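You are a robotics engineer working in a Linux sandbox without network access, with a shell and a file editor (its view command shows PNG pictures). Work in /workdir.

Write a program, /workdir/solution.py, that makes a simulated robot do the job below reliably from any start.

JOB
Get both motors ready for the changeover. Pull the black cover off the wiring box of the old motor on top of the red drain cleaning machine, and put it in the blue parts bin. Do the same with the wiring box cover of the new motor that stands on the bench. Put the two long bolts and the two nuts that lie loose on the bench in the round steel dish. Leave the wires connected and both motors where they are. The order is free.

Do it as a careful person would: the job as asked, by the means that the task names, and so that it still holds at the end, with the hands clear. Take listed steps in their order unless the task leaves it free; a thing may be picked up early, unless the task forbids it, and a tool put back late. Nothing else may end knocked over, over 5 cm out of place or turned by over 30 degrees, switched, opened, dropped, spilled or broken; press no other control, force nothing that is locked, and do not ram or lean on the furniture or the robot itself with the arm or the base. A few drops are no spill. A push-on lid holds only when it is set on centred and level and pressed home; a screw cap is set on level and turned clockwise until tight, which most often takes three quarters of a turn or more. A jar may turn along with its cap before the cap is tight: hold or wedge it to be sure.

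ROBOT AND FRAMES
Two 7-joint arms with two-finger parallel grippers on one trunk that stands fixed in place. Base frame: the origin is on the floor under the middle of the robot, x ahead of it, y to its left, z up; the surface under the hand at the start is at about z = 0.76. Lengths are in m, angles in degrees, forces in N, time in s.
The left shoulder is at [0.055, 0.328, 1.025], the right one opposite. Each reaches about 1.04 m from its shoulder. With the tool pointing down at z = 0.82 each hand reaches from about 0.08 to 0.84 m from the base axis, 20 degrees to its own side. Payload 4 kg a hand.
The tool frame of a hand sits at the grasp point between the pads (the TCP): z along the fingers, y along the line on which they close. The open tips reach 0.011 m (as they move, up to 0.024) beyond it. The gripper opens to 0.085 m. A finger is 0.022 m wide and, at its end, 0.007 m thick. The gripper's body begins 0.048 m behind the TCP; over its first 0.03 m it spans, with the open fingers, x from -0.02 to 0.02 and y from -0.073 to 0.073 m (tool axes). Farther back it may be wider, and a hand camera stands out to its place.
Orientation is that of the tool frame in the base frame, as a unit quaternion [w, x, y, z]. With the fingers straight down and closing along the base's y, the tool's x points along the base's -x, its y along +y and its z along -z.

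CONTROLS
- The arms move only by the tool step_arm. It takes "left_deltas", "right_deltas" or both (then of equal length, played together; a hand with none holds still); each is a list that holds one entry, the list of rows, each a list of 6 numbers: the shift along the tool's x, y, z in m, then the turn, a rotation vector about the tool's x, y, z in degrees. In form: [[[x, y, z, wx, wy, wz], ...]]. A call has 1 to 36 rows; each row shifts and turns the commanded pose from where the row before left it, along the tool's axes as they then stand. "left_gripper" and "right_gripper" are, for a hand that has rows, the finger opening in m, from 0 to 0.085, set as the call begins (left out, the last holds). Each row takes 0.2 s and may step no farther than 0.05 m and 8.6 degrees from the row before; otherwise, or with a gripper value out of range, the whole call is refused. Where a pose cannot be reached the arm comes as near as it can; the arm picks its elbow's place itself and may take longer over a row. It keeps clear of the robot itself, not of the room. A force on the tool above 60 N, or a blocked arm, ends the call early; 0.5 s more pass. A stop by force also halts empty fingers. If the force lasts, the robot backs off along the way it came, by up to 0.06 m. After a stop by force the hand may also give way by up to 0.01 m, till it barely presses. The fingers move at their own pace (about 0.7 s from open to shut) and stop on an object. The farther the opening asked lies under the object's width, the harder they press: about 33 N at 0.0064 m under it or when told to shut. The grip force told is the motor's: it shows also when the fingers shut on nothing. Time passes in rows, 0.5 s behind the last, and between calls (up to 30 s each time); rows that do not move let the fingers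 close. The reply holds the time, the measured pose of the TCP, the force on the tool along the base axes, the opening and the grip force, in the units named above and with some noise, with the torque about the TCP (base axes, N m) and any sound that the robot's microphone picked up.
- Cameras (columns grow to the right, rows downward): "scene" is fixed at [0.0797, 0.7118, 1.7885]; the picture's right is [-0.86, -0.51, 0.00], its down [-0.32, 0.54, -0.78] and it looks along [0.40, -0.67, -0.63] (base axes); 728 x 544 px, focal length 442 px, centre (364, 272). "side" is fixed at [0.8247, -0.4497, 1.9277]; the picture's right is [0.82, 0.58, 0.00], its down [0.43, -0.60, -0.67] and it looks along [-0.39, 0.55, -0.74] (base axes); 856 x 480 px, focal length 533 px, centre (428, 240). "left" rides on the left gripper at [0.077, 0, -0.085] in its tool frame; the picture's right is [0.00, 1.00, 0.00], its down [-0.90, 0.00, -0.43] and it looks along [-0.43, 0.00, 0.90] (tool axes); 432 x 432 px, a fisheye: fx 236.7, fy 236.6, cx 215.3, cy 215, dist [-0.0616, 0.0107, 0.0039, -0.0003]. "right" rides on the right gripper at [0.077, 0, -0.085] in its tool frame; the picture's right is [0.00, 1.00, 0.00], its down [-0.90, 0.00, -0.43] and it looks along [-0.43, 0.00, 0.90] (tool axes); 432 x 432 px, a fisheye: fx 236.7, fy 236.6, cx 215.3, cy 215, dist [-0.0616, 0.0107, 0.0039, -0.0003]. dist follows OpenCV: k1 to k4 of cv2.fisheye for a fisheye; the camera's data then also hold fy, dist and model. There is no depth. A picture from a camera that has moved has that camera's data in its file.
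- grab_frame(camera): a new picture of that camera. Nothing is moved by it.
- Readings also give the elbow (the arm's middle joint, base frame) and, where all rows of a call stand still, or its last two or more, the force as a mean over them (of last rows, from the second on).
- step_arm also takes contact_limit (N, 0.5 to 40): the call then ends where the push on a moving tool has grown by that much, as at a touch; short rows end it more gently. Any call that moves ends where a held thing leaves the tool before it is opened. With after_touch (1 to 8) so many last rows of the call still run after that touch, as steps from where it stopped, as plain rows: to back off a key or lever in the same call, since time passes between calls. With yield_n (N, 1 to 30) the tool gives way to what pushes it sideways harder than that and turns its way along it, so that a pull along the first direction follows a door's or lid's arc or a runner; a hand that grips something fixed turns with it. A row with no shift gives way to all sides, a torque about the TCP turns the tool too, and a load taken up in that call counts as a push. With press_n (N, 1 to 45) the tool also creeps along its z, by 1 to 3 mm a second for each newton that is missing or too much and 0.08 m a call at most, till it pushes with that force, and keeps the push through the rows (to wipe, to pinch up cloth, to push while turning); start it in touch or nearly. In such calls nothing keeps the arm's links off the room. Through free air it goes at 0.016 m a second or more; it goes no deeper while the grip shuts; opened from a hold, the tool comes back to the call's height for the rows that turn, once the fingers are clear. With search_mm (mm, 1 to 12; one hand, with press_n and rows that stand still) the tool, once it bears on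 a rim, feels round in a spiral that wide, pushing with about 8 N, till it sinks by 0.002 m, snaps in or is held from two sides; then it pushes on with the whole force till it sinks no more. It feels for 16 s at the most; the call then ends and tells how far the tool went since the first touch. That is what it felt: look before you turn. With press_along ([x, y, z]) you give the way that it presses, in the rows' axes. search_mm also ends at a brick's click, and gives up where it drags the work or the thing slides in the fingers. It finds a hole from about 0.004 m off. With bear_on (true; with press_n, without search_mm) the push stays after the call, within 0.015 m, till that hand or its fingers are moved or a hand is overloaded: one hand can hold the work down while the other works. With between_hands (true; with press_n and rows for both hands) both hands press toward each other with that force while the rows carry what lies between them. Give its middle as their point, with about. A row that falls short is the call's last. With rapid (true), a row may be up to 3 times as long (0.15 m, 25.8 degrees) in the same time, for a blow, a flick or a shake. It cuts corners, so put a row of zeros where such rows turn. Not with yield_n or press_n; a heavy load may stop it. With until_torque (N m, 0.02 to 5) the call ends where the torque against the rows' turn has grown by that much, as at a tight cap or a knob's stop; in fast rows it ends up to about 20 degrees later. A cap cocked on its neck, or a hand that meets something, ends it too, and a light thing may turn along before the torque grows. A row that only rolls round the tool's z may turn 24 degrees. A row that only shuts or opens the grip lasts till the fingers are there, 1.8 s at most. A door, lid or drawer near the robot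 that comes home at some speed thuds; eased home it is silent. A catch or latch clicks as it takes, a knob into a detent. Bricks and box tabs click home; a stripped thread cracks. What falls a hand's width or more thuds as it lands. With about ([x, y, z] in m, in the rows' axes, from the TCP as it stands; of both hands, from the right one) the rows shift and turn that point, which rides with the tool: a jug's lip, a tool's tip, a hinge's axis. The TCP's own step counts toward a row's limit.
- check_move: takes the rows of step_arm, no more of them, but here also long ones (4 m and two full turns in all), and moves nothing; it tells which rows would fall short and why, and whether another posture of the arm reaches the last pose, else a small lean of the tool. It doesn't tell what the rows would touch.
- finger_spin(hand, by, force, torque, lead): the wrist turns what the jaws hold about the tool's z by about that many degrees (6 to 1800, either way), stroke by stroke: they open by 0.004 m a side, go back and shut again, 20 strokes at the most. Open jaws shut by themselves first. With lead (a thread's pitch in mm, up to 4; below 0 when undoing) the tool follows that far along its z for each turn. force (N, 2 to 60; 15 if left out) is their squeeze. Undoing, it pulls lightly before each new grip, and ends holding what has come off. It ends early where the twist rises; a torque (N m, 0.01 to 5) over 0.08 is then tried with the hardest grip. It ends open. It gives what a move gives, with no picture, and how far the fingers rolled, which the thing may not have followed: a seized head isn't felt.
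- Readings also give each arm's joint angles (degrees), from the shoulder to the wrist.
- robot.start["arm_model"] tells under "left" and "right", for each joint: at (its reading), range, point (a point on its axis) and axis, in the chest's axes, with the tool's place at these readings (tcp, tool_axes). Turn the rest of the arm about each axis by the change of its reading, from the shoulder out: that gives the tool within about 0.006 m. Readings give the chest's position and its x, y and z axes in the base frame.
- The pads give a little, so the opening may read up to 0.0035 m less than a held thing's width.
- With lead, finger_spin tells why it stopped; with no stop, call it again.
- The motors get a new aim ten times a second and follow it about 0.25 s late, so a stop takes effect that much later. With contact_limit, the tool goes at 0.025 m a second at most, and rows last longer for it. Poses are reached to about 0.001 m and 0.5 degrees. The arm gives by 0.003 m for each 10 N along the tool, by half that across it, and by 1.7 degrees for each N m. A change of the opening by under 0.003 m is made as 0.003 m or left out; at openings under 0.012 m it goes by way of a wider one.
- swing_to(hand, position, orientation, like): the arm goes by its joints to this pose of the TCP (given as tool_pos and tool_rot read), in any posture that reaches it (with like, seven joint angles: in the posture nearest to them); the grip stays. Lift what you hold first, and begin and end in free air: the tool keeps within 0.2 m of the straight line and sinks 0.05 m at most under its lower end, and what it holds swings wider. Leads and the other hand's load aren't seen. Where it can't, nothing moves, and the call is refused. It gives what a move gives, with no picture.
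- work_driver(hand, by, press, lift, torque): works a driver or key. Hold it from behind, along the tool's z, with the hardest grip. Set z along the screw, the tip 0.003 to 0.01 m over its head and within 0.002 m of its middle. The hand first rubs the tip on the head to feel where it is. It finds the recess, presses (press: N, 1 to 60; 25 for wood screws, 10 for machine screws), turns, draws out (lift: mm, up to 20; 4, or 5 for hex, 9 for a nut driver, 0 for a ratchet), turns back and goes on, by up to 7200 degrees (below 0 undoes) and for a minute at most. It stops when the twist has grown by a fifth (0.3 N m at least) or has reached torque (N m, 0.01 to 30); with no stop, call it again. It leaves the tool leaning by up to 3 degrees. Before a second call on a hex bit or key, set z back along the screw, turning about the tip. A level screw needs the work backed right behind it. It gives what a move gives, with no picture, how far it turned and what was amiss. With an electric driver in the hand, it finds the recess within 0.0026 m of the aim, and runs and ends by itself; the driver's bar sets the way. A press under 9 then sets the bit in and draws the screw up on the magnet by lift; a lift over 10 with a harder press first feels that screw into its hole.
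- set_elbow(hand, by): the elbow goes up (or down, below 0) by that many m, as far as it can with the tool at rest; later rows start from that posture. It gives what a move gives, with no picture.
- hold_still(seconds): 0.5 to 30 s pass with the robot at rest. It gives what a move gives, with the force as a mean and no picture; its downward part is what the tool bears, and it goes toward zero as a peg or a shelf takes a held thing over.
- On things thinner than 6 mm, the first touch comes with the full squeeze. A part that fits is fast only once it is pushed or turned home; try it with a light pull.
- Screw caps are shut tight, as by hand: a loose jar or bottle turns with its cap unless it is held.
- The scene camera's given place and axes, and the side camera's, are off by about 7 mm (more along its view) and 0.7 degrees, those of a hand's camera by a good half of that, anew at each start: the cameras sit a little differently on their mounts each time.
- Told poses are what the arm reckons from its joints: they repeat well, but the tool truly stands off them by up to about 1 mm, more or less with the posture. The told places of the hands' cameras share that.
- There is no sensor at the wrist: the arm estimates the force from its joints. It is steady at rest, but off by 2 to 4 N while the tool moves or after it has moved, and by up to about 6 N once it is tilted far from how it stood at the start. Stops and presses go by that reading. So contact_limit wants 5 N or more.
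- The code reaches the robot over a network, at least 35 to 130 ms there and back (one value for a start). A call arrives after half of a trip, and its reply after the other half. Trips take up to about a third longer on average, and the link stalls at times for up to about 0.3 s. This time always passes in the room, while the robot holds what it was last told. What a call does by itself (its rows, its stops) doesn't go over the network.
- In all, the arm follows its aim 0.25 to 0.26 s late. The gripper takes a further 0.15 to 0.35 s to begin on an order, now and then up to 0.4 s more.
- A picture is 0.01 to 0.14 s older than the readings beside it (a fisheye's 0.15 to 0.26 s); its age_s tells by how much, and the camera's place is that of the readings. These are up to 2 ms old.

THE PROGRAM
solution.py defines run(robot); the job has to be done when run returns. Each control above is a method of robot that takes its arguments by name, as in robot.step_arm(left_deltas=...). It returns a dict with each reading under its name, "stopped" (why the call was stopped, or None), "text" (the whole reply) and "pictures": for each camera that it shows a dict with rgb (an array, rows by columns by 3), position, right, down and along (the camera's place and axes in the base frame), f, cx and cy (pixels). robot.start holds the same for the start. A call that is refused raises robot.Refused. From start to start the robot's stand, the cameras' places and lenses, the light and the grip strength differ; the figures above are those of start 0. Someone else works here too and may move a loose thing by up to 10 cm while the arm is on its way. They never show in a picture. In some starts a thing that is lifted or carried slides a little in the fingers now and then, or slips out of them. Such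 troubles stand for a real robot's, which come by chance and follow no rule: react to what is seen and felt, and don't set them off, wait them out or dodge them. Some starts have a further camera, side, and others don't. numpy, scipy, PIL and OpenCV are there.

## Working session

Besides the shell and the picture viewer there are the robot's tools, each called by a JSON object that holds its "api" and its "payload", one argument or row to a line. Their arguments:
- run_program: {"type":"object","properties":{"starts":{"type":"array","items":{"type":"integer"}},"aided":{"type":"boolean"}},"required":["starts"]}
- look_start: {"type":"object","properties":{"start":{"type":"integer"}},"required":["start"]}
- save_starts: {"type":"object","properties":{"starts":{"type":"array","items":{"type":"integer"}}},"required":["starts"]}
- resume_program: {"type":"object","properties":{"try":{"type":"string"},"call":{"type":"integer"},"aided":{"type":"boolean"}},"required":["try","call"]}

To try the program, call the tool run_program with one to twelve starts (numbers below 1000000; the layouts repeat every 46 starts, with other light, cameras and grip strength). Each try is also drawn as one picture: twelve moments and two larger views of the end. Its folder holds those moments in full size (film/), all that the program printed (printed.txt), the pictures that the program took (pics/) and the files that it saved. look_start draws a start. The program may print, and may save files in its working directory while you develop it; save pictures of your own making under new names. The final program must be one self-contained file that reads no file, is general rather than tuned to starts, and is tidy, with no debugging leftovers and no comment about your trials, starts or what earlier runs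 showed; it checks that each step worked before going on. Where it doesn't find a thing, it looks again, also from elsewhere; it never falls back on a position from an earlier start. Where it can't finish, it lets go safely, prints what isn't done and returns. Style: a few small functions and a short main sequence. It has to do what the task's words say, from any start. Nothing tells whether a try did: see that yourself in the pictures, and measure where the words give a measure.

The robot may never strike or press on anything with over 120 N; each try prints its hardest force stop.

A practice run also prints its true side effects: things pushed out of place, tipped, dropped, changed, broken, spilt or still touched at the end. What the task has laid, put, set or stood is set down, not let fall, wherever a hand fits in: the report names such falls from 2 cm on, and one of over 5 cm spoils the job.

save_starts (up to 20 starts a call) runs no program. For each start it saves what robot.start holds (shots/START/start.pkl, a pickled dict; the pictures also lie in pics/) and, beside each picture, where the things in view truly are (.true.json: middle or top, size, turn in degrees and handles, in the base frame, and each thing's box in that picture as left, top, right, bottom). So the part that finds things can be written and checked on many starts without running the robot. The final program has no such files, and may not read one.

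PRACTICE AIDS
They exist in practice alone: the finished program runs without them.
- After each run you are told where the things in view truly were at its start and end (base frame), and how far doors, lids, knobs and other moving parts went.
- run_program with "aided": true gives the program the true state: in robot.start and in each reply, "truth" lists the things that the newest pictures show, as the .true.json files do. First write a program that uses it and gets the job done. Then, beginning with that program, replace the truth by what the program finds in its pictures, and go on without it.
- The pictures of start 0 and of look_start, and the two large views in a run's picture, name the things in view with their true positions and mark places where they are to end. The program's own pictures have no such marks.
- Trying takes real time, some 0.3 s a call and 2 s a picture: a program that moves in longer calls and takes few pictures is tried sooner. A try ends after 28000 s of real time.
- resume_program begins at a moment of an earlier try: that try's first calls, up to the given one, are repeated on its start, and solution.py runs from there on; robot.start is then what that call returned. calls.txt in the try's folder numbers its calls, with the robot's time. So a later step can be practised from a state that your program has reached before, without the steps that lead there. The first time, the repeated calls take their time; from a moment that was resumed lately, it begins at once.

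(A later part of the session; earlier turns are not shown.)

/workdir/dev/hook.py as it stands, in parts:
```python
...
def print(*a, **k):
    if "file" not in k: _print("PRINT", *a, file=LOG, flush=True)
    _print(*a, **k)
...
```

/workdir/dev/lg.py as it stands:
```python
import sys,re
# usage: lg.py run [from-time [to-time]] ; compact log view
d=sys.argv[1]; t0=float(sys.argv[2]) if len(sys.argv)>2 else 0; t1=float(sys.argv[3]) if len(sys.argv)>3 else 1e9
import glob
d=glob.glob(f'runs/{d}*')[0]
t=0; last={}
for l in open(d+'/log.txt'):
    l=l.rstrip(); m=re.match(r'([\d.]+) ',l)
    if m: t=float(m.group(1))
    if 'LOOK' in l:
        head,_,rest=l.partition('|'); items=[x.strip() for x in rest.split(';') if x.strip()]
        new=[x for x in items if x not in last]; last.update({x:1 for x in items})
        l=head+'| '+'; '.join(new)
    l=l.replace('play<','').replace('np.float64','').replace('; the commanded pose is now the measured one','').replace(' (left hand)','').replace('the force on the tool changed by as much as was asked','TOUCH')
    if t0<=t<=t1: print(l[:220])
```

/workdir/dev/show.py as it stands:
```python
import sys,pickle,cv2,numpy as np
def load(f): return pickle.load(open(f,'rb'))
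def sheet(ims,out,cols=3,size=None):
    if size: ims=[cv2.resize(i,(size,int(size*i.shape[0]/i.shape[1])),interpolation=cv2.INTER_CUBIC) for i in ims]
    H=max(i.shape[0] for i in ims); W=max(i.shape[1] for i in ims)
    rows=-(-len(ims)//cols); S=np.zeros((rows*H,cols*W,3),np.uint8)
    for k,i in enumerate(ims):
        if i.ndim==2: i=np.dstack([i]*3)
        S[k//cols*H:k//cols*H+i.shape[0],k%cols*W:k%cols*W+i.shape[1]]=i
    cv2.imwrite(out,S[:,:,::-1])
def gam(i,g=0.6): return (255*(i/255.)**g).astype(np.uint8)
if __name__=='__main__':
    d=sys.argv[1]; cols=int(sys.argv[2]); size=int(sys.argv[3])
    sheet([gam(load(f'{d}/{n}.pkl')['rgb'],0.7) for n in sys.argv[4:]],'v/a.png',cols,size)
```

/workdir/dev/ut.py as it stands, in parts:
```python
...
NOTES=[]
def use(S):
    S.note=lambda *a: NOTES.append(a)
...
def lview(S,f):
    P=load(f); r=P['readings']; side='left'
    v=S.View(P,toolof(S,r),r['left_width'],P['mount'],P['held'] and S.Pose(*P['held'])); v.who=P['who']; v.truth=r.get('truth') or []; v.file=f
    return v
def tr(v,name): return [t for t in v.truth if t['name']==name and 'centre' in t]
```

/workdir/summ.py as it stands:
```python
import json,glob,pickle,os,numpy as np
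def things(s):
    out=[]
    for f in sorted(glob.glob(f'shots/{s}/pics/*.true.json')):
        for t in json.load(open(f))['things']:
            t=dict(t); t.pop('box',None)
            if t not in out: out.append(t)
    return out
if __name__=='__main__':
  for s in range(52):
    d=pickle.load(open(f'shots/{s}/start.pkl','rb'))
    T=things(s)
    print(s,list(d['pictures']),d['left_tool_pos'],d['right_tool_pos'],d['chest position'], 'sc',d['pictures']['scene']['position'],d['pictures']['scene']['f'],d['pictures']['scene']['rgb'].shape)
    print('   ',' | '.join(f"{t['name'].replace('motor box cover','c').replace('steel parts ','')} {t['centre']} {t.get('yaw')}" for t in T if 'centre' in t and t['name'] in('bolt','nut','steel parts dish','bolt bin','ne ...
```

{"api": "run_program", "payload": {
  "starts": [1,2,3,4,6,7],
  "aided": true
}}

```text
start 1: the program ran to its end; ended at 352 s after 216 calls; force stops 0; side effects: none; picture: runs/011_start1/film.png
truly, at the start (base frame, m): bolt bin top [0.42, 0.3, 0.764], turned -90.0 degrees; bolt middle [0.38, 0.12, 0.769], turned -90.0 degrees; steel parts dish middle [0.39, -0.02, 0.777], turned -90.0 degrees; bolt middle [0.46, 0.13, 0.769], turned -90.0 degrees; nut middle [0.53, 0.09, 0.764], turned -90.0 degrees; nut middle [0.52, 0.0, 0.764], turned -90.0 degrees; new motor direction switch middle [0.404, -0.22, 0.909], turned to -0.0 degrees (shut -24.0, open 24.0); new motor box cover middle [0.368, -0.225, 0.862], turned -90.0 degrees; new motor pulley middle [0.48, -0.359, 0.835], turned to 0.0 degrees (shut 0.0, open 360.0); new motor reset button middle [0.466, -0.136, 0.885], slid to -0.0 (shut 0.0, open 0.003); new motor middle [0.462, -0.229, 0.838], turned -90.0 degrees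; bolt bin middle [0.42, 0.3, 0.822], turned -90.0 degrees; nut driver middle [0.35, -0.51, 0.775], turned -90.0 degrees; old motor box cover middle [0.736, 0.207, 1.261], turned -96.0 degrees; machine cord middle [0.667, -0.199, 0.846]
truly, at the end (base frame, m): bolt bin top [0.42, 0.3, 0.764], turned -90.0 degrees; bolt middle [0.37, -0.016, 0.78], turned 89.0 degrees; steel parts dish middle [0.39, -0.02, 0.777], turned -90.0 degrees; bolt middle [0.413, -0.014, 0.78], turned 89.0 degrees; nut middle [0.391, -0.047, 0.775], turned 47.0 degrees; nut middle [0.391, 0.009, 0.775], turned -31.0 degrees; new motor direction switch middle [0.404, -0.22, 0.909], turned to -0.0 degrees (shut -24.0, open 24.0); new motor box cover middle [0.368, -0.225, 0.862], turned -90.0 degrees; new motor middle [0.462, -0.229, 0.838], turned -90.0 degrees; new motor pulley middle [0.48, -0.359, 0.835], turned to 0.0 degrees (shut 0.0, open 360.0); machine cord middle [0.667, -0.199, 0.846]; nut driver middle [0.35, -0.51, 0.775], turned -90.0 degrees; machine plug middle [0.645, -0.439, 0.772], turned 180.0 degrees
truly, parts that move: new motor direction switch turns from -24 (shut) to 24 (open) degrees: -0 at the start, -0 to -0 on the way, -0 at the end; new motor pulley turns from 0 (shut) to 360 (open) degrees: 0 at the start, 0 to 0 on the way, 0 at the end; new motor reset button slides from 0 (shut) to 3 (open) mm: -0 at the start, -0 to -0 on the way, -0 at the end; old motor direction switch turns from -24 (shut) to 24 (open) degrees: 0 at the start, 0 to 0 on the way, 0 at the end; guard clip bar turns from 0 (shut) to 0 (open) degrees: -0 at the start, -0 to -0 on the way, -0 at the end; old motor pulley turns from 0 (shut) to 360 (open) degrees: -0 at the start, -0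 to -0 on the way, -0 at the end; cable drum turns from 0 (shut) to 360 (open) degrees: -0 at the start, -0 to -0 on the way, 0 at the end; folding handle turns from 0 (shut) to 180 (open) degrees: -0 at the start, -0 to -0 on the way, -0 at the end
nut: the nut was missed
{'bolt': 2, 'nut': 2}
new: the cover is out of reach

start 2: the program ran to its end; ended at 424 s after 287 calls; force stops 0; side effects: bolt was dropped, not set down; bolt was let fall 7 cm into its place; picture: runs/011_start2/film.png
truly, at the start (base frame, m): bolt bin top [0.47, 0.25, 0.764], turned -90.0 degrees; bolt middle [0.43, 0.07, 0.769], turned -90.0 degrees; steel parts dish middle [0.44, -0.07, 0.777], turned -90.0 degrees; bolt middle [0.51, 0.08, 0.769], turned -90.0 degrees; nut middle [0.58, 0.04, 0.764], turned -90.0 degrees; nut middle [0.57, -0.05, 0.764], turned -90.0 degrees; new motor direction switch middle [0.454, -0.27, 0.909], turned to -0.0 degrees (shut -24.0, open 24.0); new motor box cover middle [0.418, -0.275, 0.862], turned -90.0 degrees; new motor reset button middle [0.516, -0.186, 0.885], slid to -0.0 (shut 0.0, open 0.003); new motor middle [0.512, -0.279, 0.838], turned -90.0 degrees; new motor pulley middle [0.53, -0.409, 0.835], turned to 0.0 degrees (shut 0.0, open 360.0); bolt bin middle [0.47, 0.25, 0.822], turned -90.0 degrees; nut driver middle [0.4, -0.56, 0.775], turned -90.0 degrees
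truly, at the end (base frame, m): bolt bin top [0.47, 0.25, 0.764], turned -90.0 degrees; bolt middle [0.43, 0.07, 0.769], turned -90.0 degrees; steel parts dish middle [0.44, -0.07, 0.777], turned -90.0 degrees; bolt middle [0.533, 0.065, 0.767], turned -157.0 degrees; nut middle [0.441, -0.098, 0.775], turned 31.0 degrees; nut middle [0.44, -0.043, 0.775], turned -30.0 degrees; new motor direction switch middle [0.454, -0.27, 0.909], turned to -0.0 degrees (shut -24.0, open 24.0); new motor blue wire terminal middle [0.418, -0.254, 0.829], turned 0.0 degrees; new motor blue wire middle [0.429, -0.298, 0.828]; new motor middle [0.512, -0.279, 0.838], turned -90.0 degrees; new motor pulley middle [0.53, -0.409, 0.835], turned to -0.0 degrees (shut 0.0, open 360.0); machine cord middle [0.717, -0.249, 0.846]; nut driver middle [0.4, -0.56, 0.775], turned -90.0 degrees
truly, parts that move: new motor direction switch turns from -24 (shut) to 24 (open) degrees: -0 at the start, -0 to -0 on the way, -0 at the end; new motor reset button slides from 0 (shut) to 3 (open) mm: -0 at the start, -0 to -0 on the way, -0 at the end; new motor pulley turns from 0 (shut) to 360 (open) degrees: 0 at the start, 0 to 0 on the way, -0 at the end; old motor hose barb turns from 0 (shut) to 3 (open) degrees: -0 at the start, -0 to -0 on the way, -0 at the end; old motor direction switch turns from -24 (shut) to 24 (open) degrees: 0 at the start, 0 to 0 on the way, 0 at the end; cable drum turns from 0 (shut) to 360 (open) degrees: -0 at the start, -0 to -0 on the way, 0 at the end; folding handle turns from 0 (shut) to 180 (open) degrees: -0 at the start, -0 to -0 on the way, -0 at the end; guard clip bar turns from 0 (shut) to 0 (open) degrees: -0 at the start, -0 to -0 on the way, -0 at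 the end
nut: the nut was missed
bolt: stopped in row 5 (left hand): the held thing left the tool; the commanded pose is now the measured one
bolt: the bolt is no longer there
bolt: the bolt is no longer there
bolt: the bolt is no longer there
bolt: the bolt is no longer there
bolt: the bolt is no longer there
bolt: the bolt is no longer there
{'bolt': 0, 'nut': 2}

start 3: the program ran to its end; ended at 314 s after 203 calls; force stops 0; side effects: none; picture: runs/011_start3/film.png
truly, at the start (base frame, m): bolt bin top [0.42, 0.2, 0.764], turned -90.0 degrees; bolt middle [0.38, 0.02, 0.769], turned -90.0 degrees; steel parts dish middle [0.39, -0.12, 0.777], turned -90.0 degrees; bolt middle [0.46, 0.03, 0.769], turned -90.0 degrees; nut middle [0.53, -0.01, 0.764], turned -90.0 degrees; nut middle [0.52, -0.1, 0.764], turned -90.0 degrees; new motor direction switch middle [0.404, -0.32, 0.909], turned to -0.0 degrees (shut -24.0, open 24.0); new motor box cover middle [0.368, -0.325, 0.862], turned -90.0 degrees; new motor reset button middle [0.466, -0.236, 0.885], slid to -0.0 (shut 0.0, open 0.003); new motor middle [0.462, -0.329, 0.838], turned -90.0 degrees; new motor pulley middle [0.48, -0.459, 0.835], turned to 0.0 degrees (shut 0.0, open 360.0); bolt bin middle [0.42, 0.2, 0.822], turned -90.0 degrees; machine cord middle [0.667, -0.299, 0.846]; old motor box cover middle [0.736, 0.107, 1.261], turned -96.0 degrees
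truly, at the end (base frame, m): bolt bin top [0.42, 0.2, 0.764], turned -90.0 degrees; bolt middle [0.38, 0.02, 0.769], turned -90.0 degrees; steel parts dish middle [0.39, -0.12, 0.777], turned -90.0 degrees; bolt middle [0.46, 0.03, 0.769], turned -90.0 degrees; nut middle [0.53, -0.01, 0.764], turned -90.0 degrees; nut middle [0.392, -0.093, 0.775], turned 150.0 degrees; new motor reset button middle [0.465, -0.236, 0.885], slid to -0.0 (shut 0.0, open 0.003); new motor direction switch middle [0.404, -0.32, 0.909], turned to 0.0 degrees (shut -24.0, open 24.0); new motor middle [0.462, -0.329, 0.838], turned -90.0 degrees; new motor blue wire middle [0.379, -0.348, 0.828]; machine cord middle [0.667, -0.299, 0.846]; new motor pulley middle [0.48, -0.459, 0.835], turned to 0.0 degrees (shut 0.0, open 360.0); nut driver middle [0.35, -0.61, 0.775], turned -90.0 degrees; folding handle middle [0.838, -0.074, 1.116], turned to -0.0 degrees (shut 0.0, open 180.0)
truly, parts that move: new motor direction switch turns from -24 (shut) to 24 (open) degrees: -0 at the start, -0 to -0 on the way, 0 at the end; new motor reset button slides from 0 (shut) to 3 (open) mm: -0 at the start, -0 to -0 on the way, -0 at the end; new motor pulley turns from 0 (shut) to 360 (open) degrees: 0 at the start, 0 to 0 on the way, 0 at the end; motor plate turns from 0 (shut) to 0 (open) degrees: -0 at the start, -0 to -0 on the way, -0 at the end; pliers handle turns from 0 (shut) to 28 (open) degrees: 0 at the start, 0 to 0 on the way, 0 at the end; guard clip bar turns from 0 (shut) to 0 (open) degrees: -0 at the start, -0 to -0 on the way, -0 at the end; folding handle turns from 0 (shut) to 180 (open) degrees: -0 at the start, -0 to -0 on the way, -0 at the end; cable drum turns from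 0 (shut) to 360 (open) degrees: -0 at the start, -0 to -0 on the way, -0 at the end
nut: the nut is no longer there
nut: the nut is no longer there
nut: the nut is no longer there
nut: the nut is no longer there
nut: the nut is no longer there
nut: the nut is no longer there
nut: the nut is no longer there
nut: the nut is no longer there
nut: the nut is no longer there
{'bolt': 0, 'nut': 1}

start 4: the program ran to its end; ended at 311 s after 188 calls; force stops 0; side effects: none; picture: runs/011_start4/film.png
truly, at the start (base frame, m): bolt bin top [0.42, 0.25, 0.764], turned -90.0 degrees; bolt middle [0.38, 0.07, 0.769], turned -90.0 degrees; steel parts dish middle [0.39, -0.07, 0.777], turned -90.0 degrees; bolt middle [0.46, 0.08, 0.769], turned -90.0 degrees; nut middle [0.53, 0.04, 0.764], turned -90.0 degrees; nut middle [0.52, -0.05, 0.764], turned -90.0 degrees; new motor direction switch middle [0.404, -0.27, 0.909], turned to -0.0 degrees (shut -24.0, open 24.0); new motor box cover middle [0.368, -0.275, 0.862], turned -90.0 degrees; new motor reset button middle [0.466, -0.186, 0.885], slid to -0.0 (shut 0.0, open 0.003); new motor middle [0.462, -0.279, 0.838], turned -90.0 degrees; new motor pulley middle [0.48, -0.409, 0.835], turned to 0.0 degrees (shut 0.0, open 360.0); bolt bin middle [0.42, 0.25, 0.822], turned -90.0 degrees; machine cord middle [0.667, -0.249, 0.846]; old motor box cover middle [0.736, 0.157, 1.261], turned -96.0 degrees; nut driver middle [0.35, -0.56, 0.775], turned -90.0 degrees
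truly, at the end (base frame, m): bolt bin top [0.42, 0.25, 0.764], turned -90.0 degrees; bolt middle [0.412, -0.066, 0.78], turned 89.0 degrees; steel parts dish middle [0.39, -0.07, 0.777], turned -90.0 degrees; bolt middle [0.369, -0.066, 0.78], turned 89.0 degrees; nut middle [0.389, -0.098, 0.775], turned 30.0 degrees; nut middle [0.39, -0.041, 0.775], turned -30.0 degrees; new motor direction switch middle [0.404, -0.27, 0.909], turned to -0.0 degrees (shut -24.0, open 24.0); new motor reset button middle [0.466, -0.186, 0.885], slid to -0.0 (shut 0.0, open 0.003); new motor middle [0.462, -0.279, 0.838], turned -90.0 degrees; new motor blue wire middle [0.379, -0.298, 0.828]; new motor pulley middle [0.48, -0.409, 0.835], turned to -0.0 degrees (shut 0.0, open 360.0); machine cord middle [0.667, -0.249, 0.846]; nut driver middle [0.35, -0.56, 0.775], turned -90.0 degrees
truly, parts that move: new motor direction switch turns from -24 (shut) to 24 (open) degrees: -0 at the start, -0 to -0 on the way, -0 at the end; new motor reset button slides from 0 (shut) to 3 (open) mm: -0 at the start, -0 to -0 on the way, -0 at the end; new motor pulley turns from 0 (shut) to 360 (open) degrees: 0 at the start, 0 to 0 on the way, -0 at the end; old motor direction switch turns from -24 (shut) to 24 (open) degrees: 0 at the start, 0 to 0 on the way, 0 at the end; motor plate turns from 0 (shut) to 0 (open) degrees: -0 at the start, -0 to -0 on the way, -0 at the end; old motor reset button slides from 0 (shut) to 3 (open) mm: -0 at the start, -0 to -0 on the way, -0 at the end; cable drum turns from 0 (shut) to 360 (open) degrees: -0 at the start, -0 to -0 on the way, 0 at the end; folding handle turns from 0 (shut) to 180 (open) degrees: -0 at the start, -0 to -0 on the way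, -0 at the end
{'bolt': 2, 'nut': 2}

start 6: the program ran to its end; ended at 358 s after 216 calls; force stops 0; side effects: none; picture: runs/011_start6/film.png
truly, at the start (base frame, m): bolt bin top [0.42, 0.3, 0.764], turned -90.0 degrees; bolt middle [0.38, 0.12, 0.769], turned -90.0 degrees; steel parts dish middle [0.39, -0.02, 0.777], turned -90.0 degrees; bolt middle [0.46, 0.13, 0.769], turned -90.0 degrees; nut middle [0.53, 0.09, 0.764], turned -90.0 degrees; nut middle [0.52, 0.0, 0.764], turned -90.0 degrees; new motor direction switch middle [0.404, -0.22, 0.909], turned to -0.0 degrees (shut -24.0, open 24.0); new motor box cover middle [0.368, -0.225, 0.862], turned -90.0 degrees; new motor pulley middle [0.48, -0.359, 0.835], turned to 0.0 degrees (shut 0.0, open 360.0); new motor reset button middle [0.466, -0.136, 0.885], slid to -0.0 (shut 0.0, open 0.003); new motor middle [0.462, -0.229, 0.838], turned -90.0 degrees; bolt bin middle [0.42, 0.3, 0.822], turned -90.0 degrees; nut driver middle [0.35, -0.51, 0.775], turned -90.0 degrees; old motor box cover middle [0.736, 0.207, 1.261], turned -96.0 degrees; front motor bolt middle [0.773, 0.202, 1.157], turned -96.0 degrees; machine cord middle [0.667, -0.199, 0.846]
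truly, at the end (base frame, m): bolt bin top [0.42, 0.3, 0.764], turned -90.0 degrees; bolt middle [0.369, -0.015, 0.78], turned 89.0 degrees; steel parts dish middle [0.39, -0.02, 0.777], turned -90.0 degrees; bolt middle [0.413, -0.014, 0.78], turned 89.0 degrees; nut middle [0.39, -0.047, 0.775], turned 108.0 degrees; nut middle [0.389, 0.008, 0.775], turned -30.0 degrees; new motor direction switch middle [0.404, -0.22, 0.909], turned to -0.0 degrees (shut -24.0, open 24.0); new motor box cover middle [0.368, -0.225, 0.862], turned -90.0 degrees; new motor middle [0.462, -0.229, 0.838], turned -90.0 degrees; new motor pulley middle [0.48, -0.359, 0.835], turned to 0.0 degrees (shut 0.0, open 360.0); machine cord middle [0.667, -0.199, 0.846]; nut driver middle [0.35, -0.51, 0.775], turned -90.0 degrees; machine plug middle [0.645, -0.439, 0.772], turned 180.0 degrees
truly, parts that move: new motor direction switch turns from -24 (shut) to 24 (open) degrees: -0 at the start, -0 to -0 on the way, -0 at the end; new motor pulley turns from 0 (shut) to 360 (open) degrees: 0 at the start, 0 to 0 on the way, 0 at the end; new motor reset button slides from 0 (shut) to 3 (open) mm: -0 at the start, -0 to -0 on the way, -0 at the end; old motor direction switch turns from -24 (shut) to 24 (open) degrees: 0 at the start, 0 to 0 on the way, 0 at the end; motor plate turns from 0 (shut) to 0 (open) degrees: -0 at the start, -0 to -0 on the way, -0 at the end; guard clip bar turns from 0 (shut) to 0 (open) degrees: -0 at the start, -0 to -0 on the way, -0 at the end; cable drum turns from 0 (shut) to 360 (open) degrees: -0 at the start, -0 to -0 on the way, -0 at the end; folding handle turns from 0 (shut) to 180 (open) degrees: -0 at the start, -0 to -0 on the way, -0 at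 the end
nut: the nut was missed
{'bolt': 2, 'nut': 2}
new: the cover is out of reach

start 7: the program ran to its end; ended at 393 s after 245 calls; force stops 1, the hardest at 67 N; side effects: none; picture: runs/011_start7/film.png
truly, at the start (base frame, m): bolt bin top [0.47, 0.25, 0.764], turned -90.0 degrees; bolt middle [0.43, 0.07, 0.769], turned -90.0 degrees; steel parts dish middle [0.44, -0.07, 0.777], turned -90.0 degrees; bolt middle [0.51, 0.08, 0.769], turned -90.0 degrees; nut middle [0.58, 0.04, 0.764], turned -90.0 degrees; nut middle [0.57, -0.05, 0.764], turned -90.0 degrees; new motor direction switch middle [0.454, -0.27, 0.909], turned to -0.0 degrees (shut -24.0, open 24.0); new motor box cover middle [0.418, -0.275, 0.862], turned -90.0 degrees; new motor reset button middle [0.516, -0.186, 0.885], slid to -0.0 (shut 0.0, open 0.003); new motor middle [0.512, -0.279, 0.838], turned -90.0 degrees; new motor pulley middle [0.53, -0.409, 0.835], turned to 0.0 degrees (shut 0.0, open 360.0); bolt bin middle [0.47, 0.25, 0.822], turned -90.0 degrees; nut driver middle [0.4, -0.56, 0.775], turned -90.0 degrees
truly, at the end (base frame, m): bolt bin top [0.47, 0.25, 0.764], turned -90.0 degrees; new motor cover clip middle [0.414, -0.277, 0.827], turned to -0.0 degrees (shut 0.0, open 0.0); bolt middle [0.466, -0.069, 0.78], turned 93.0 degrees; steel parts dish middle [0.44, -0.07, 0.777], turned -90.0 degrees; bolt middle [0.415, -0.067, 0.78], turned 87.0 degrees; nut middle [0.446, -0.099, 0.775], turned -33.0 degrees; nut middle [0.441, -0.042, 0.775], turned -30.0 degrees; new motor direction switch middle [0.454, -0.271, 0.909], turned to -0.0 degrees (shut -24.0, open 24.0); new motor reset button middle [0.516, -0.187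, 0.885], slid to -0.0 (shut 0.0, open 0.003); new motor blue wire terminal middle [0.419, -0.255, 0.829], turned -1.0 degrees; new motor blue wire middle [0.43, -0.299, 0.828]; new motor middle [0.512, -0.281, 0.838], turned -90.0 degrees; new motor pulley middle [0.53, -0.411, 0.835], turned to -0.0 degrees (shut 0.0, open 360.0); machine cord middle [0.717, -0.249, 0.846]; nut driver middle [0.4, -0.56, 0.775], turned -90.0 degrees
truly, parts that move: new motor direction switch turns from -24 (shut) to 24 (open) degrees: -0 at the start, -0 to -0 on the way, -0 at the end; new motor reset button slides from 0 (shut) to 3 (open) mm: -0 at the start, -0 to -0 on the way, -0 at the end; new motor pulley turns from 0 (shut) to 360 (open) degrees: 0 at the start, 0 to 0 on the way, -0 at the end; old motor direction switch turns from -24 (shut) to 24 (open) degrees: 0 at the start, 0 to 0 on the way, 0 at the end; cable drum turns from 0 (shut) to 360 (open) degrees: -0 at the start, -0 to -0 on the way, -0 at the end; folding handle turns from 0 (shut) to 180 (open) degrees: -0 at the start, -0 to -0 on the way, -0 at the end; new motor hose barb turns from 0 (shut) to 3 (open) degrees: -0 at the start, -0 to -0 on the way, 0 at the end; motor plate turns from 0 (shut) to 0 (open) degrees: -0 at the start, -0 to -0 on the way, -0 at the end
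nut: stopped in row 30 (left hand): the arm was blocked (hand on something outside); the commanded pose is now the measured one
nut: the nut is no longer there
nut: the nut is no longer there
bolt: stopped in row 18 (left hand): the force on the tool passed its limit at 67 N (the readings are from after the stop); the commanded pose is now the measured one
{'bolt': 2, 'nut': 2}
```

```bash
cd /workdir; python3 dev/lg.py 011_start7 30 260 | grep -v "^    \(motor\|dish\|bin\) " | grep -B7 -A3 -E "blocked|passed its limit" | cut -c1-190; echo; python3 dev/lg.py 011_start2 30 260 | grep -v "^    \(motor\|dish\|bin\) " | grep -B8 -A9 -E "PRINT bolt: stopped" | cut -c1-190; grep -h "is no longer" -B3 runs/011_start[237]/log.txt | grep LOOK | cut -c1-30 | tr '\n' ' '
```

```text
97.5 go<put_part<tried<deliver<stow_parts [ 0.4639 -0.0743  0.8477] w 0.0179 0.1 F [0.0, -0.3, -0.3] q [ 78  66  77  76 -63  85 -96]
99.3 go<rise<let_go<tried<deliver<stow_parts [ 0.4637 -0.0746  1.02  ] w 0.0179 0.1 F [-0.9, 1.0, 0.9] q [  74   54   82   58  -55  103 -104]
101.5 grip<let_go<tried<deliver<stow_parts [ 0.4637 -0.0746  1.0196] w 0.085 0.1 F [-1.1, 1.0, 0.8] q [  74   54   82   58  -55  103 -104]
106.8 go<travel<survey<stow_parts [0.4199 0.0192 1.05  ] w 0.085 0.1 F [1.6, 1.0, -1.3] q [ 64  18  50  96 -40  70  87]
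    LOOK p013 survey<stow_parts | bolt [0.463, -0.069, 0.78] 89.0/0
    parts [('nut', (0.4873), (-0.2018), -53), ('bolt', (0.5086), (0.0807), 89)]
109.8 grip<pick_part<tried<stow_parts [0.4201 0.0192 1.0498] w 0.085 0.0 F [1.3, 0.9, -1.4] q [ 64  18  50  96 -40  70  87]
117.1 go<hover<pick_part<tried<stow_parts [ 0.5121 -0.1876  0.9002] w 0.0846 0.1 F [-2.9, 3.0, 6.3] q [ 74  55  64  86 -87  63 -87] stopped in row 30: the arm was blocked (hand on something 
PRINT nut: stopped in row 30: the arm was blocked (hand on something outside)
118.3 go<rise<let_go<tried<deliver<stow_parts [ 0.5137 -0.1885  1.0165] w 0.085 0.1 F [0.2, 0.5, -1.1] q [  74   48   70   75  -76   73 -101]
119.7 grip<let_go<tried<deliver<stow_parts [ 0.5137 -0.1884  1.0163] w 0.085 0.1 F [0.3, 1.5, -0.5] q [  74   48   69   75  -76   73 -101]
125.2 go<travel<survey<stow_parts [0.42   0.0198 1.0504] w 0.085 0.1 F [-0.4, -0.3, 0.0] q [ 64  18  50  96 -40  70  88]
--
PRINT nut: the nut is no longer there
197.3 go<rise<let_go<tried<deliver<stow_parts [ 0.4152 -0.2454  1.0204] w 0.085 0.0 F [-0.1, 0.5, -1.9] q [ 95  43  60  72 -32  54  -8]
198.7 grip<let_go<tried<deliver<stow_parts [ 0.4153 -0.2456  1.0197] w 0.085 0.1 F [-0.4, 1.0, -1.2] q [ 95  43  60  72 -32  54  -8]
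201.0 go<travel<survey<stow_parts [0.4192 0.0197 1.0513] w 0.085 0.1 F [0.1, -0.7, 0.6] q [ 40  14  17  95 -30  64  78]
    LOOK p024 survey<stow_parts | 
    parts [('bolt', (0.5337), (-0.2025), -1)]
203.9 grip<pick_part<tried<stow_parts [0.4194 0.0194 1.051 ] w 0.085 0.1 F [0.3, -0.6, 0.3] q [ 40  14  17  95 -30  64  78]
209.1 go<hover<pick_part<tried<stow_parts [ 0.5334 -0.217   0.9122] w 0.085 0.0 F [-3.8, 3.4, 4.3] q [ 81  55  49  68 -23  45 -43] stopped in row 18: the force on the tool passed its limit a
PRINT bolt: stopped in row 18: the force on the tool passed its limit at 67 N (the readings are from after the stop)
210.5 go<rise<let_go<tried<deliver<stow_parts [ 0.5335 -0.2162  1.0196] w 0.085 0.1 F [-1.0, 1.3, 1.2] q [ 79  49  51  56 -19  60 -43]
211.9 grip<let_go<tried<deliver<stow_parts [ 0.5333 -0.2163  1.0189] w 0.085 0.0 F [-1.1, 1.3, 1.2] q [ 79  49  51  56 -19  60 -43]
215.0 go<travel<survey<stow_parts [0.4195 0.0199 1.0501] w 0.085 0.1 F [0.0, 0.1, -1.0] q [ 42  14  20  95 -31  64  79]

101.2 go<hover<pick_part<tried<stow_parts [0.5089 0.087  0.8448] w 0.0851 0.0 F [0.3, 2.2, 1.4] q [ 55  45  46  91 -36  60  93]
    LOOK p013 pick_part<tried<stow_parts | 
    parts [('bolt', (0.428), (0.0734), 96), ('bolt', (0.5056), (0.0844), 89), ('nut', (0.5786), (0.0408), 9)]
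104.3 grip<pick_part<tried<stow_parts [0.5086 0.087  0.8451] w 0.04 0.0 F [0.4, 2.0, 1.2] q [ 55  45  46  91 -36  59  93]
105.3 go<pick_part<tried<stow_parts [0.5062 0.0894 0.8051] w 0.04 0.0 F [0.8, 0.4, 2.8] q [ 53  48  42  94 -38  54  94]
106.7 feel<pick_part<tried<stow_parts [0.5054 0.0895 0.7858] w 0.04 0.0 F [-0.7, -0.2, -0.5] q [ 53  50  42  94 -41  52  96]
108.7 grip<pick_part<tried<stow_parts [0.5053 0.0897 0.7858] w 0.0096 27.9 F [-0.9, -0.3, -0.2] q [ 53  50  42  94 -41  52  96]
110.1 go<hover<put_part<tried<deliver<stow_parts [0.5028 0.081  0.8965] w 0.0 22.9 F [0.7, 0.2, 0.1] q [ 58  42  50  88 -34  66  82] stopped in row 5: the held thing left the tool
PRINT bolt: stopped in row 5: the held thing left the tool
111.6 go<rise<let_go<tried<deliver<stow_parts [0.5025 0.0813 1.0208] w 0.0 23.0 F [-0.7, -1.4, 0.1] q [ 58  35  53  75 -28  84  76]
113.8 grip<let_go<tried<deliver<stow_parts [0.5025 0.0813 1.0206] w 0.0851 0.1 F [-0.6, -1.4, -0.1] q [ 58  35  53  75 -28  84  76]
116.1 go<travel<survey<stow_parts [0.4207 0.0199 1.0495] w 0.0851 0.1 F [0.2, 1.6, 0.0] q [ 62  18  48  96 -40  70  87]
    LOOK p014 survey<stow_parts | bolt [0.533, 0.065, 0.767] -157.0/60
    parts []
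119.8 go<travel<survey<stow_parts [0.4197 0.2796 1.0503] w 0.0851 0.1 F [-0.7, 1.6, 0.8] q [ 34  14  58 102 -34  84 122]
    LOOK p015 survey<stow_parts | 
    parts [('bolt', (0.4304), (0.0672), 91), ('bolt', (0.5338), (0.0645), 24), ('nut', (0.5798), (0.0411), 3)]
125.2 go<travel<survey<stow_parts [0.4191 0.0198 1.0511] w 0.0851 0.1 F [-1.2, 1.4, 0.2] q [ 63  17  48  96 -40  70  87]
    LOOK p024 pick_part<tried<     LOOK p029 pick_part<tried<     LOOK p034 pick_part<tried<     LOOK p039 pick_part<tried<     LOOK p044 pick_part<tried<     LOOK p049 pick_part<tried<     LOOK p012 pick_part<tried<     LOOK p014 pick_part<tried<     LOOK p016 pick_part<tried<     LOOK p018 pick_part<tried<     LOOK p020 pick_part<tried<     LOOK p022 pick_part<tried<     LOOK p024 pick_part<tried<     LOOK p026 pick_part<tried<     LOOK p028 pick_part<tried<     LOOK p021 pick_part<tried<     LOOK p023 pick_part<tried< 
```

```bash
cd /workdir; python3 dev/lg.py 011_start2 30 175 | grep -v "^    \(motor\|dish\|bin\) " | grep -v "let_go\|grip<pick.*w 0.08\|travel<survey" | sed 's/<tried//g; s/<stow_parts//; s/<deliver//' | cut -c1-170; python3 - <<'EOF'
import sys; sys.path.insert(0,'dev')
from show import *
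sheet([gam(load(f'runs/011_start{s}/p{n:03d}.pkl')['rgb'],0.8) for s,n in ((2,14),(2,24),(3,12),(7,13),(7,24),(3,11))],'v/a.png',3)
EOF
```

```text
    LOOK p006 survey | 
    parts []
    LOOK p007 survey | 
    parts [('bolt', (0.5101), (0.0822), 89), ('nut', (0.5693), (-0.0491), 3)]
40.0 go<hover<pick_part [ 0.5657 -0.0462  0.8473] w 0.0851 0.1 F [0.0, 0.2, 1.0] q [ 67  55  57  82 -54  56  27]
    LOOK p008 pick_part | 
    parts [('nut', (0.5689), (-0.0502), -1)]
43.2 grip<pick_part [ 0.5652 -0.0463  0.8474] w 0.0403 0.1 F [-0.7, -0.2, 0.7] q [ 67  55  57  82 -54  56  27]
47.2 go<pick_part [ 0.5687 -0.0502  0.8049] w 0.0403 0.0 F [1.1, 0.3, 0.4] q [ 62  71  71  61 -64  84 -95]
48.6 feel<pick_part [ 0.5688 -0.0502  0.7855] w 0.0403 0.1 F [-0.7, -1.0, 2.3] q [ 62  72  70  62 -65  82 -94]
50.5 grip<pick_part [ 0.5688 -0.05    0.7854] w 0.0 20.9 F [-0.9, -0.9, 2.3] q [ 62  72  70  62 -65  82 -94]
PRINT nut: the nut was missed
    LOOK p009 survey | nut [0.512, 0.002, 0.764] -87.0/0
    parts [('nut', (0.5114), (0.0029), 8), ('bolt', (0.51), (0.0827), 89)]
68.3 go<hover<pick_part [0.5114 0.0019 0.8446] w 0.0851 0.1 F [0.9, 1.2, -0.1] q [ 68  60  69  80 -57  77 -35]
    LOOK p010 pick_part | 
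    parts [('bolt', (0.5081), (0.0811), 95), ('nut', (0.5112), (0.0013), 7), ('nut', (0.579), (0.0393), -3)]
71.4 grip<pick_part [0.5112 0.0015 0.8451] w 0.0403 0.1 F [0.8, 1.0, -0.2] q [ 68  60  69  80 -57  77 -35]
72.5 go<pick_part [0.5116 0.0017 0.8058] w 0.0403 0.2 F [0.0, 0.5, 0.4] q [ 68  63  67  82 -59  73 -34]
74.1 feel<pick_part [0.511  0.0008 0.785 ] w 0.0403 0.0 F [0.5, 0.4, 1.5] q [ 68  65  66  83 -61  72 -33]
76.0 grip<pick_part [0.5109 0.001  0.7852] w 0.016 28.4 F [0.6, -0.2, 2.0] q [ 68  65  66  83 -60  72 -33]
78.7 go<hover<put_part [ 0.4396 -0.094   0.8563] w 0.016 28.2 F [0.2, -1.0, 0.6] q [ 81  65  78  77 -63  85 -98]
    LOOK p011 spot<put_part | nut [0.44, -0.094, 0.838] -30.0/0
81.0 go<put_part [ 0.4392 -0.0429  0.8377] w 0.016 28.1 F [-1.4, -1.4, 0.5] q [ 81  64  78  87 -62  80 -90]
83.8 feel<put_part [ 0.4403 -0.0432  0.7955] w 0.016 28.0 F [1.2, 1.2, 0.8] q [ 80  67  75  88 -66  77 -88] stopped in row 11: TOUCH; the commanded pose now lies on the r
85.5 grip<put_part [ 0.4403 -0.0432  0.7955] w 0.0243 0.0 F [1.2, 0.6, 0.2] q [ 80  67  75  88 -66  77 -88]
86.5 go<put_part [ 0.4402 -0.0421  0.8483] w 0.0243 0.0 F [-0.3, -0.7, 0.1] q [ 81  63  78  86 -62  81 -90]
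    LOOK p012 survey | nut [0.44, -0.043, 0.775] -30.0/0
    parts [('bolt', (0.5086), (0.0825), 89)]
101.2 go<hover<pick_part [0.5089 0.087  0.8448] w 0.0851 0.0 F [0.3, 2.2, 1.4] q [ 55  45  46  91 -36  60  93]
    LOOK p013 pick_part | 
    parts [('bolt', (0.428), (0.0734), 96), ('bolt', (0.5056), (0.0844), 89), ('nut', (0.5786), (0.0408), 9)]
104.3 grip<pick_part [0.5086 0.087  0.8451] w 0.04 0.0 F [0.4, 2.0, 1.2] q [ 55  45  46  91 -36  59  93]
105.3 go<pick_part [0.5062 0.0894 0.8051] w 0.04 0.0 F [0.8, 0.4, 2.8] q [ 53  48  42  94 -38  54  94]
106.7 feel<pick_part [0.5054 0.0895 0.7858] w 0.04 0.0 F [-0.7, -0.2, -0.5] q [ 53  50  42  94 -41  52  96]
108.7 grip<pick_part [0.5053 0.0897 0.7858] w 0.0096 27.9 F [-0.9, -0.3, -0.2] q [ 53  50  42  94 -41  52  96]
110.1 go<hover<put_part [0.5028 0.081  0.8965] w 0.0 22.9 F [0.7, 0.2, 0.1] q [ 58  42  50  88 -34  66  82] stopped in row 5: the held thing left the tool
PRINT bolt: stopped in row 5: the held thing left the tool
    LOOK p014 survey | bolt [0.533, 0.065, 0.767] -157.0/60
    parts []
    LOOK p015 survey | 
    parts [('bolt', (0.4304), (0.0672), 91), ('bolt', (0.5338), (0.0645), 24), ('nut', (0.5798), (0.0411), 3)]
    LOOK p016 survey | 
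    parts []
    LOOK p017 survey | 
    parts []
135.3 go<hover<pick_part [0.5799 0.0406 0.8455] w 0.0851 0.0 F [0.4, -0.1, 3.0] q [ 54  58  56  71 -47  74  28]
    LOOK p018 pick_part | 
    parts [('bolt', (0.5295), (0.0637), 33), ('nut', (0.5785), (0.04), 4)]
138.4 grip<pick_part [0.5799 0.0406 0.8455] w 0.04 0.1 F [0.5, 0.0, 2.4] q [ 54  58  56  71 -47  74  28]
139.5 go<pick_part [0.5791 0.0395 0.8053] w 0.04 0.0 F [-0.5, -1.1, -0.4] q [ 54  61  54  72 -49  71  27]
140.9 feel<pick_part [0.5775 0.0405 0.7853] w 0.04 0.1 F [-1.9, -0.8, -0.3] q [ 54  62  53  74 -50  68  28]
142.8 grip<pick_part [0.5783 0.0403 0.7849] w 0.0163 27.5 F [-2.6, 0.6, -0.8] q [ 54  62  53  74 -50  68  28]
147.1 go<hover<put_part [ 0.4386 -0.093   0.8568] w 0.0163 27.7 F [0.0, 1.3, 0.3] q [ 81  64  77  77 -62  84 -98]
    LOOK p019 spot<put_part | nut [0.438, -0.092, 0.836] 31.0/1
149.2 go<put_part [ 0.4403 -0.0996  0.8375] w 0.0163 27.8 F [-0.6, 1.4, 0.2] q [ 81  66  77  76 -64  84 -99]
151.9 feel<put_part [ 0.4407 -0.0992  0.7963] w 0.0163 27.9 F [-0.4, -0.3, 0.7] q [ 81  69  74  79 -66  79 -98] stopped in row 10: TOUCH; the commanded pose now lies on t
153.6 grip<put_part [ 0.4407 -0.0993  0.7963] w 0.0243 0.1 F [-0.4, -0.5, 0.3] q [ 81  69  74  79 -66  79 -98]
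154.7 go<put_part [ 0.4395 -0.0991  0.8481] w 0.0243 0.2 F [0.4, 0.3, -1.0] q [ 80  64  75  76 -61  83 -99]
    LOOK p020 survey | nut [0.441, -0.098, 0.775] 31.0/0
    parts []
    LOOK p021 survey | 
    parts [('bolt', (0.4302), (0.0674), 92), ('bolt', (0.5336), (0.0648), 23)]
    LOOK p022 survey | 
    parts []
```

View /workdir/v/a.png

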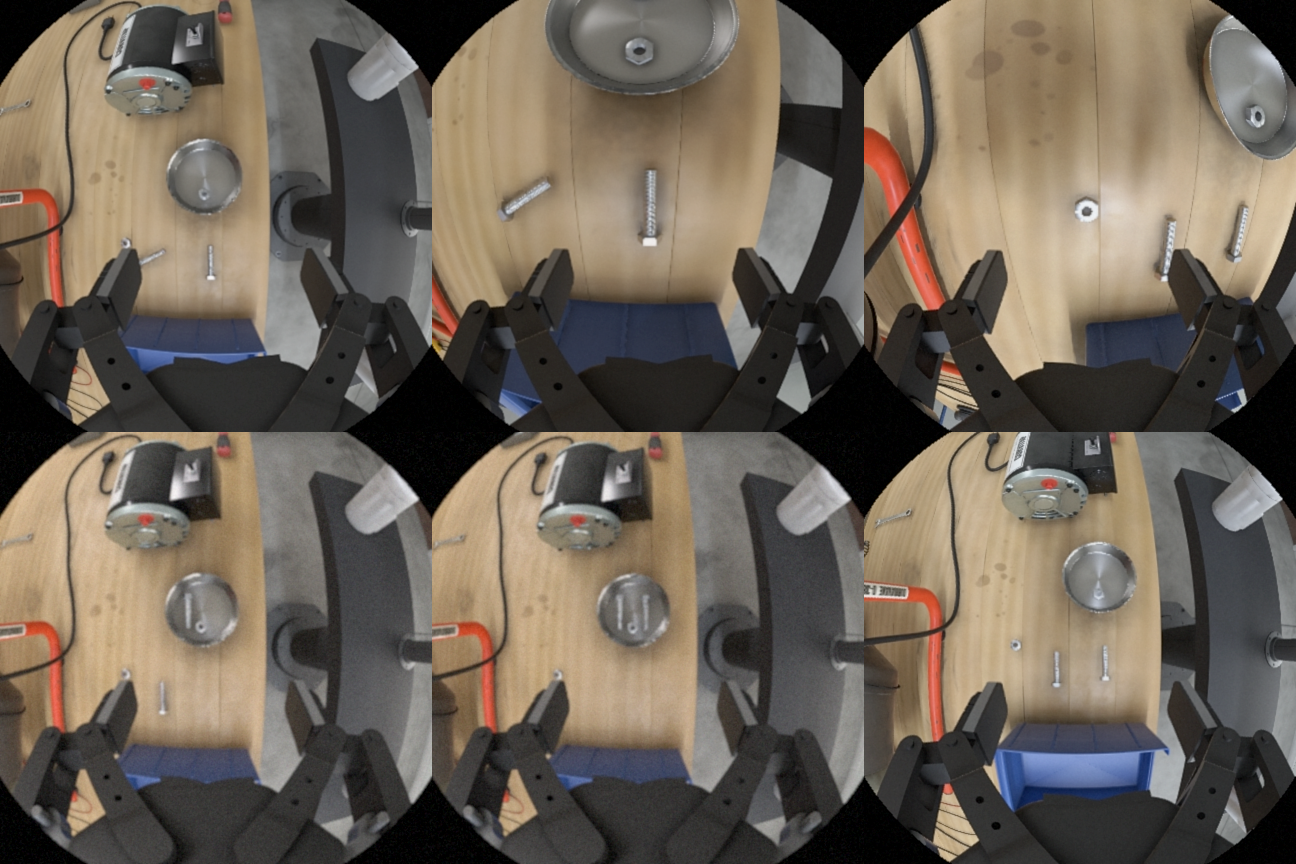

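```bash
cd /workdir; cat > dev/b7.py <<'EOF'
from ut import *
import see as S; use(S)
from multiprocessing import Pool
cv2.setNumThreads(1)
SH={0:(0,0),1:(0.05,0.1),2:(0.1,0.05),3:(0.05,0),4:(0.05,0.05)}
def one(f):
    v=lview(S,f); out=[]
    if 'survey' not in v.who and 'search' not in v.who: return out
    if v.tool.rot[2,2]>-0.85: kinds=[('machine','old motor box cover')]
    else: kinds=[('dish','steel parts dish'),('motor','new motor box cover'),('bin','bolt bin')]
    for k,n in kinds:
        if k not in sys.argv[2:]: continue
        NOTES.clear(); r=getattr(S,'find_'+k)(v); t=tr(v,n)
        if k=='motor' and tr(v,'new motor'): t=[dict(centre=np.array(tr(v,'new motor')[0]['centre'])+[-0.094,0.004,0])]
        if k=='machine' and t and t[0]['centre'][2]<1.2: t=[]
        if t: out.append((k,f,r,np.array(t[0]['centre'][:2]),NOTES[0][2] if NOTES else 0,v.eye))
        elif r and k!='machine': out.append((k,f,r,np.array([9,9]),NOTES[0][2],v.eye))
    return out
if __name__=='__main__':
    fs=[f for f in sorted(glob.glob(f'runs/{sys.argv[1]}*/p0*.pkl')) if int(f[-7:-4])>2]
    seen=set(); keep=[]
    for f in fs:
        r=load(f)['readings']; key=(f[:-8],tuple(np.round(r['left_tool_pos'],2)),r['left_width']>0.08)
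        if key not in seen: keep.append(f); seen.add(key)
    R=sum(Pool(2).map(one,keep),[])
    for k in sys.argv[2:]:
        E=[];miss=[]
        for kk,f,r,t,m,eye in R:
            if kk!=k: continue
            if r is None:
                if np.linalg.norm(eye[:2]-t)<0.16: miss.append((f[9:-4],np.round(m,2).tolist()))
                continue
            e=(np.array(r[1:3])-t)*1000
            if np.abs(e).max()>9: print(k,'BAD',f[9:-4],np.round(r[1:],3),e.round(),np.round(m,2),'dist',round(np.linalg.norm(eye[:2]-r[1:3]),2))
            else: E.append([*e,r.yaw,np.ravel(m)[0]])
        E=np.array(E); print(k,len(E),'mean',E.mean(0),'std',E.std(0),'min',E.min(0),'max',E.max(0)); print('  miss',miss)
EOF
python3 dev/b7.py 01 machine dish motor bin
```

```text
machine 7 mean [ 3.413  1.673 -5.505  0.747] std [1.533 2.128 0.363 0.092] min [ 1.944 -0.671 -5.943  0.558] max [ 6.432  6.456 -5.061  0.833]
  miss []
dish 22 mean [ 1.384 -1.808  0.     0.662] std [1.68  1.998 0.    0.08 ] min [-2.17  -4.945  0.     0.52 ] max [4.187 2.034 0.    0.81 ]
  miss [('start0/p013', [0.31, 0.62]), ('start0/p014', [0.31, 0.49]), ('start3/p006', [0.39, 0.6])]
motor BAD start0/p015 [  0.789   0.034 158.487] [471. 359.] 0.71 dist 0.45
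motor BAD start0/p028 [  0.793  -0.01  137.439] [475. 315.] 0.61 dist 0.52
motor BAD start2/p004 [  0.904   0.049 145.418] [486. 324.] 0.6 dist 0.52
motor BAD start2/p005 [ 0.483 -0.331 92.005] [ 65. -56.] 0.67 dist 0.33
motor BAD start2/p006 [ 0.432 -0.276  0.001] [14. -1.] 0.67 dist 0.05
motor BAD start6/p004 [ 0.825  0.068 50.298] [457. 293.] 0.6 dist 0.44
motor BAD start7/p005 [  0.855   0.105 170.269] [437. 380.] 0.64 dist 0.46
motor BAD start7/p006 [ 0.433 -0.278 -0.313] [15. -3.] 0.62 dist 0.05
motor 18 mean [ 0.71  -2.194 -0.092  0.788] std [1.975 1.36  0.944 0.082] min [-3.796 -4.433 -2.603  0.639] max [3.229 1.442 0.955 0.909]
  miss []
bin 9 mean [-1.224 -0.571  0.345  0.987] std [1.147 0.646 0.492 0.01 ] min [-3.217 -1.514 -0.306  0.97 ] max [0.652 0.577 1.17  1.   ]
  miss []
```

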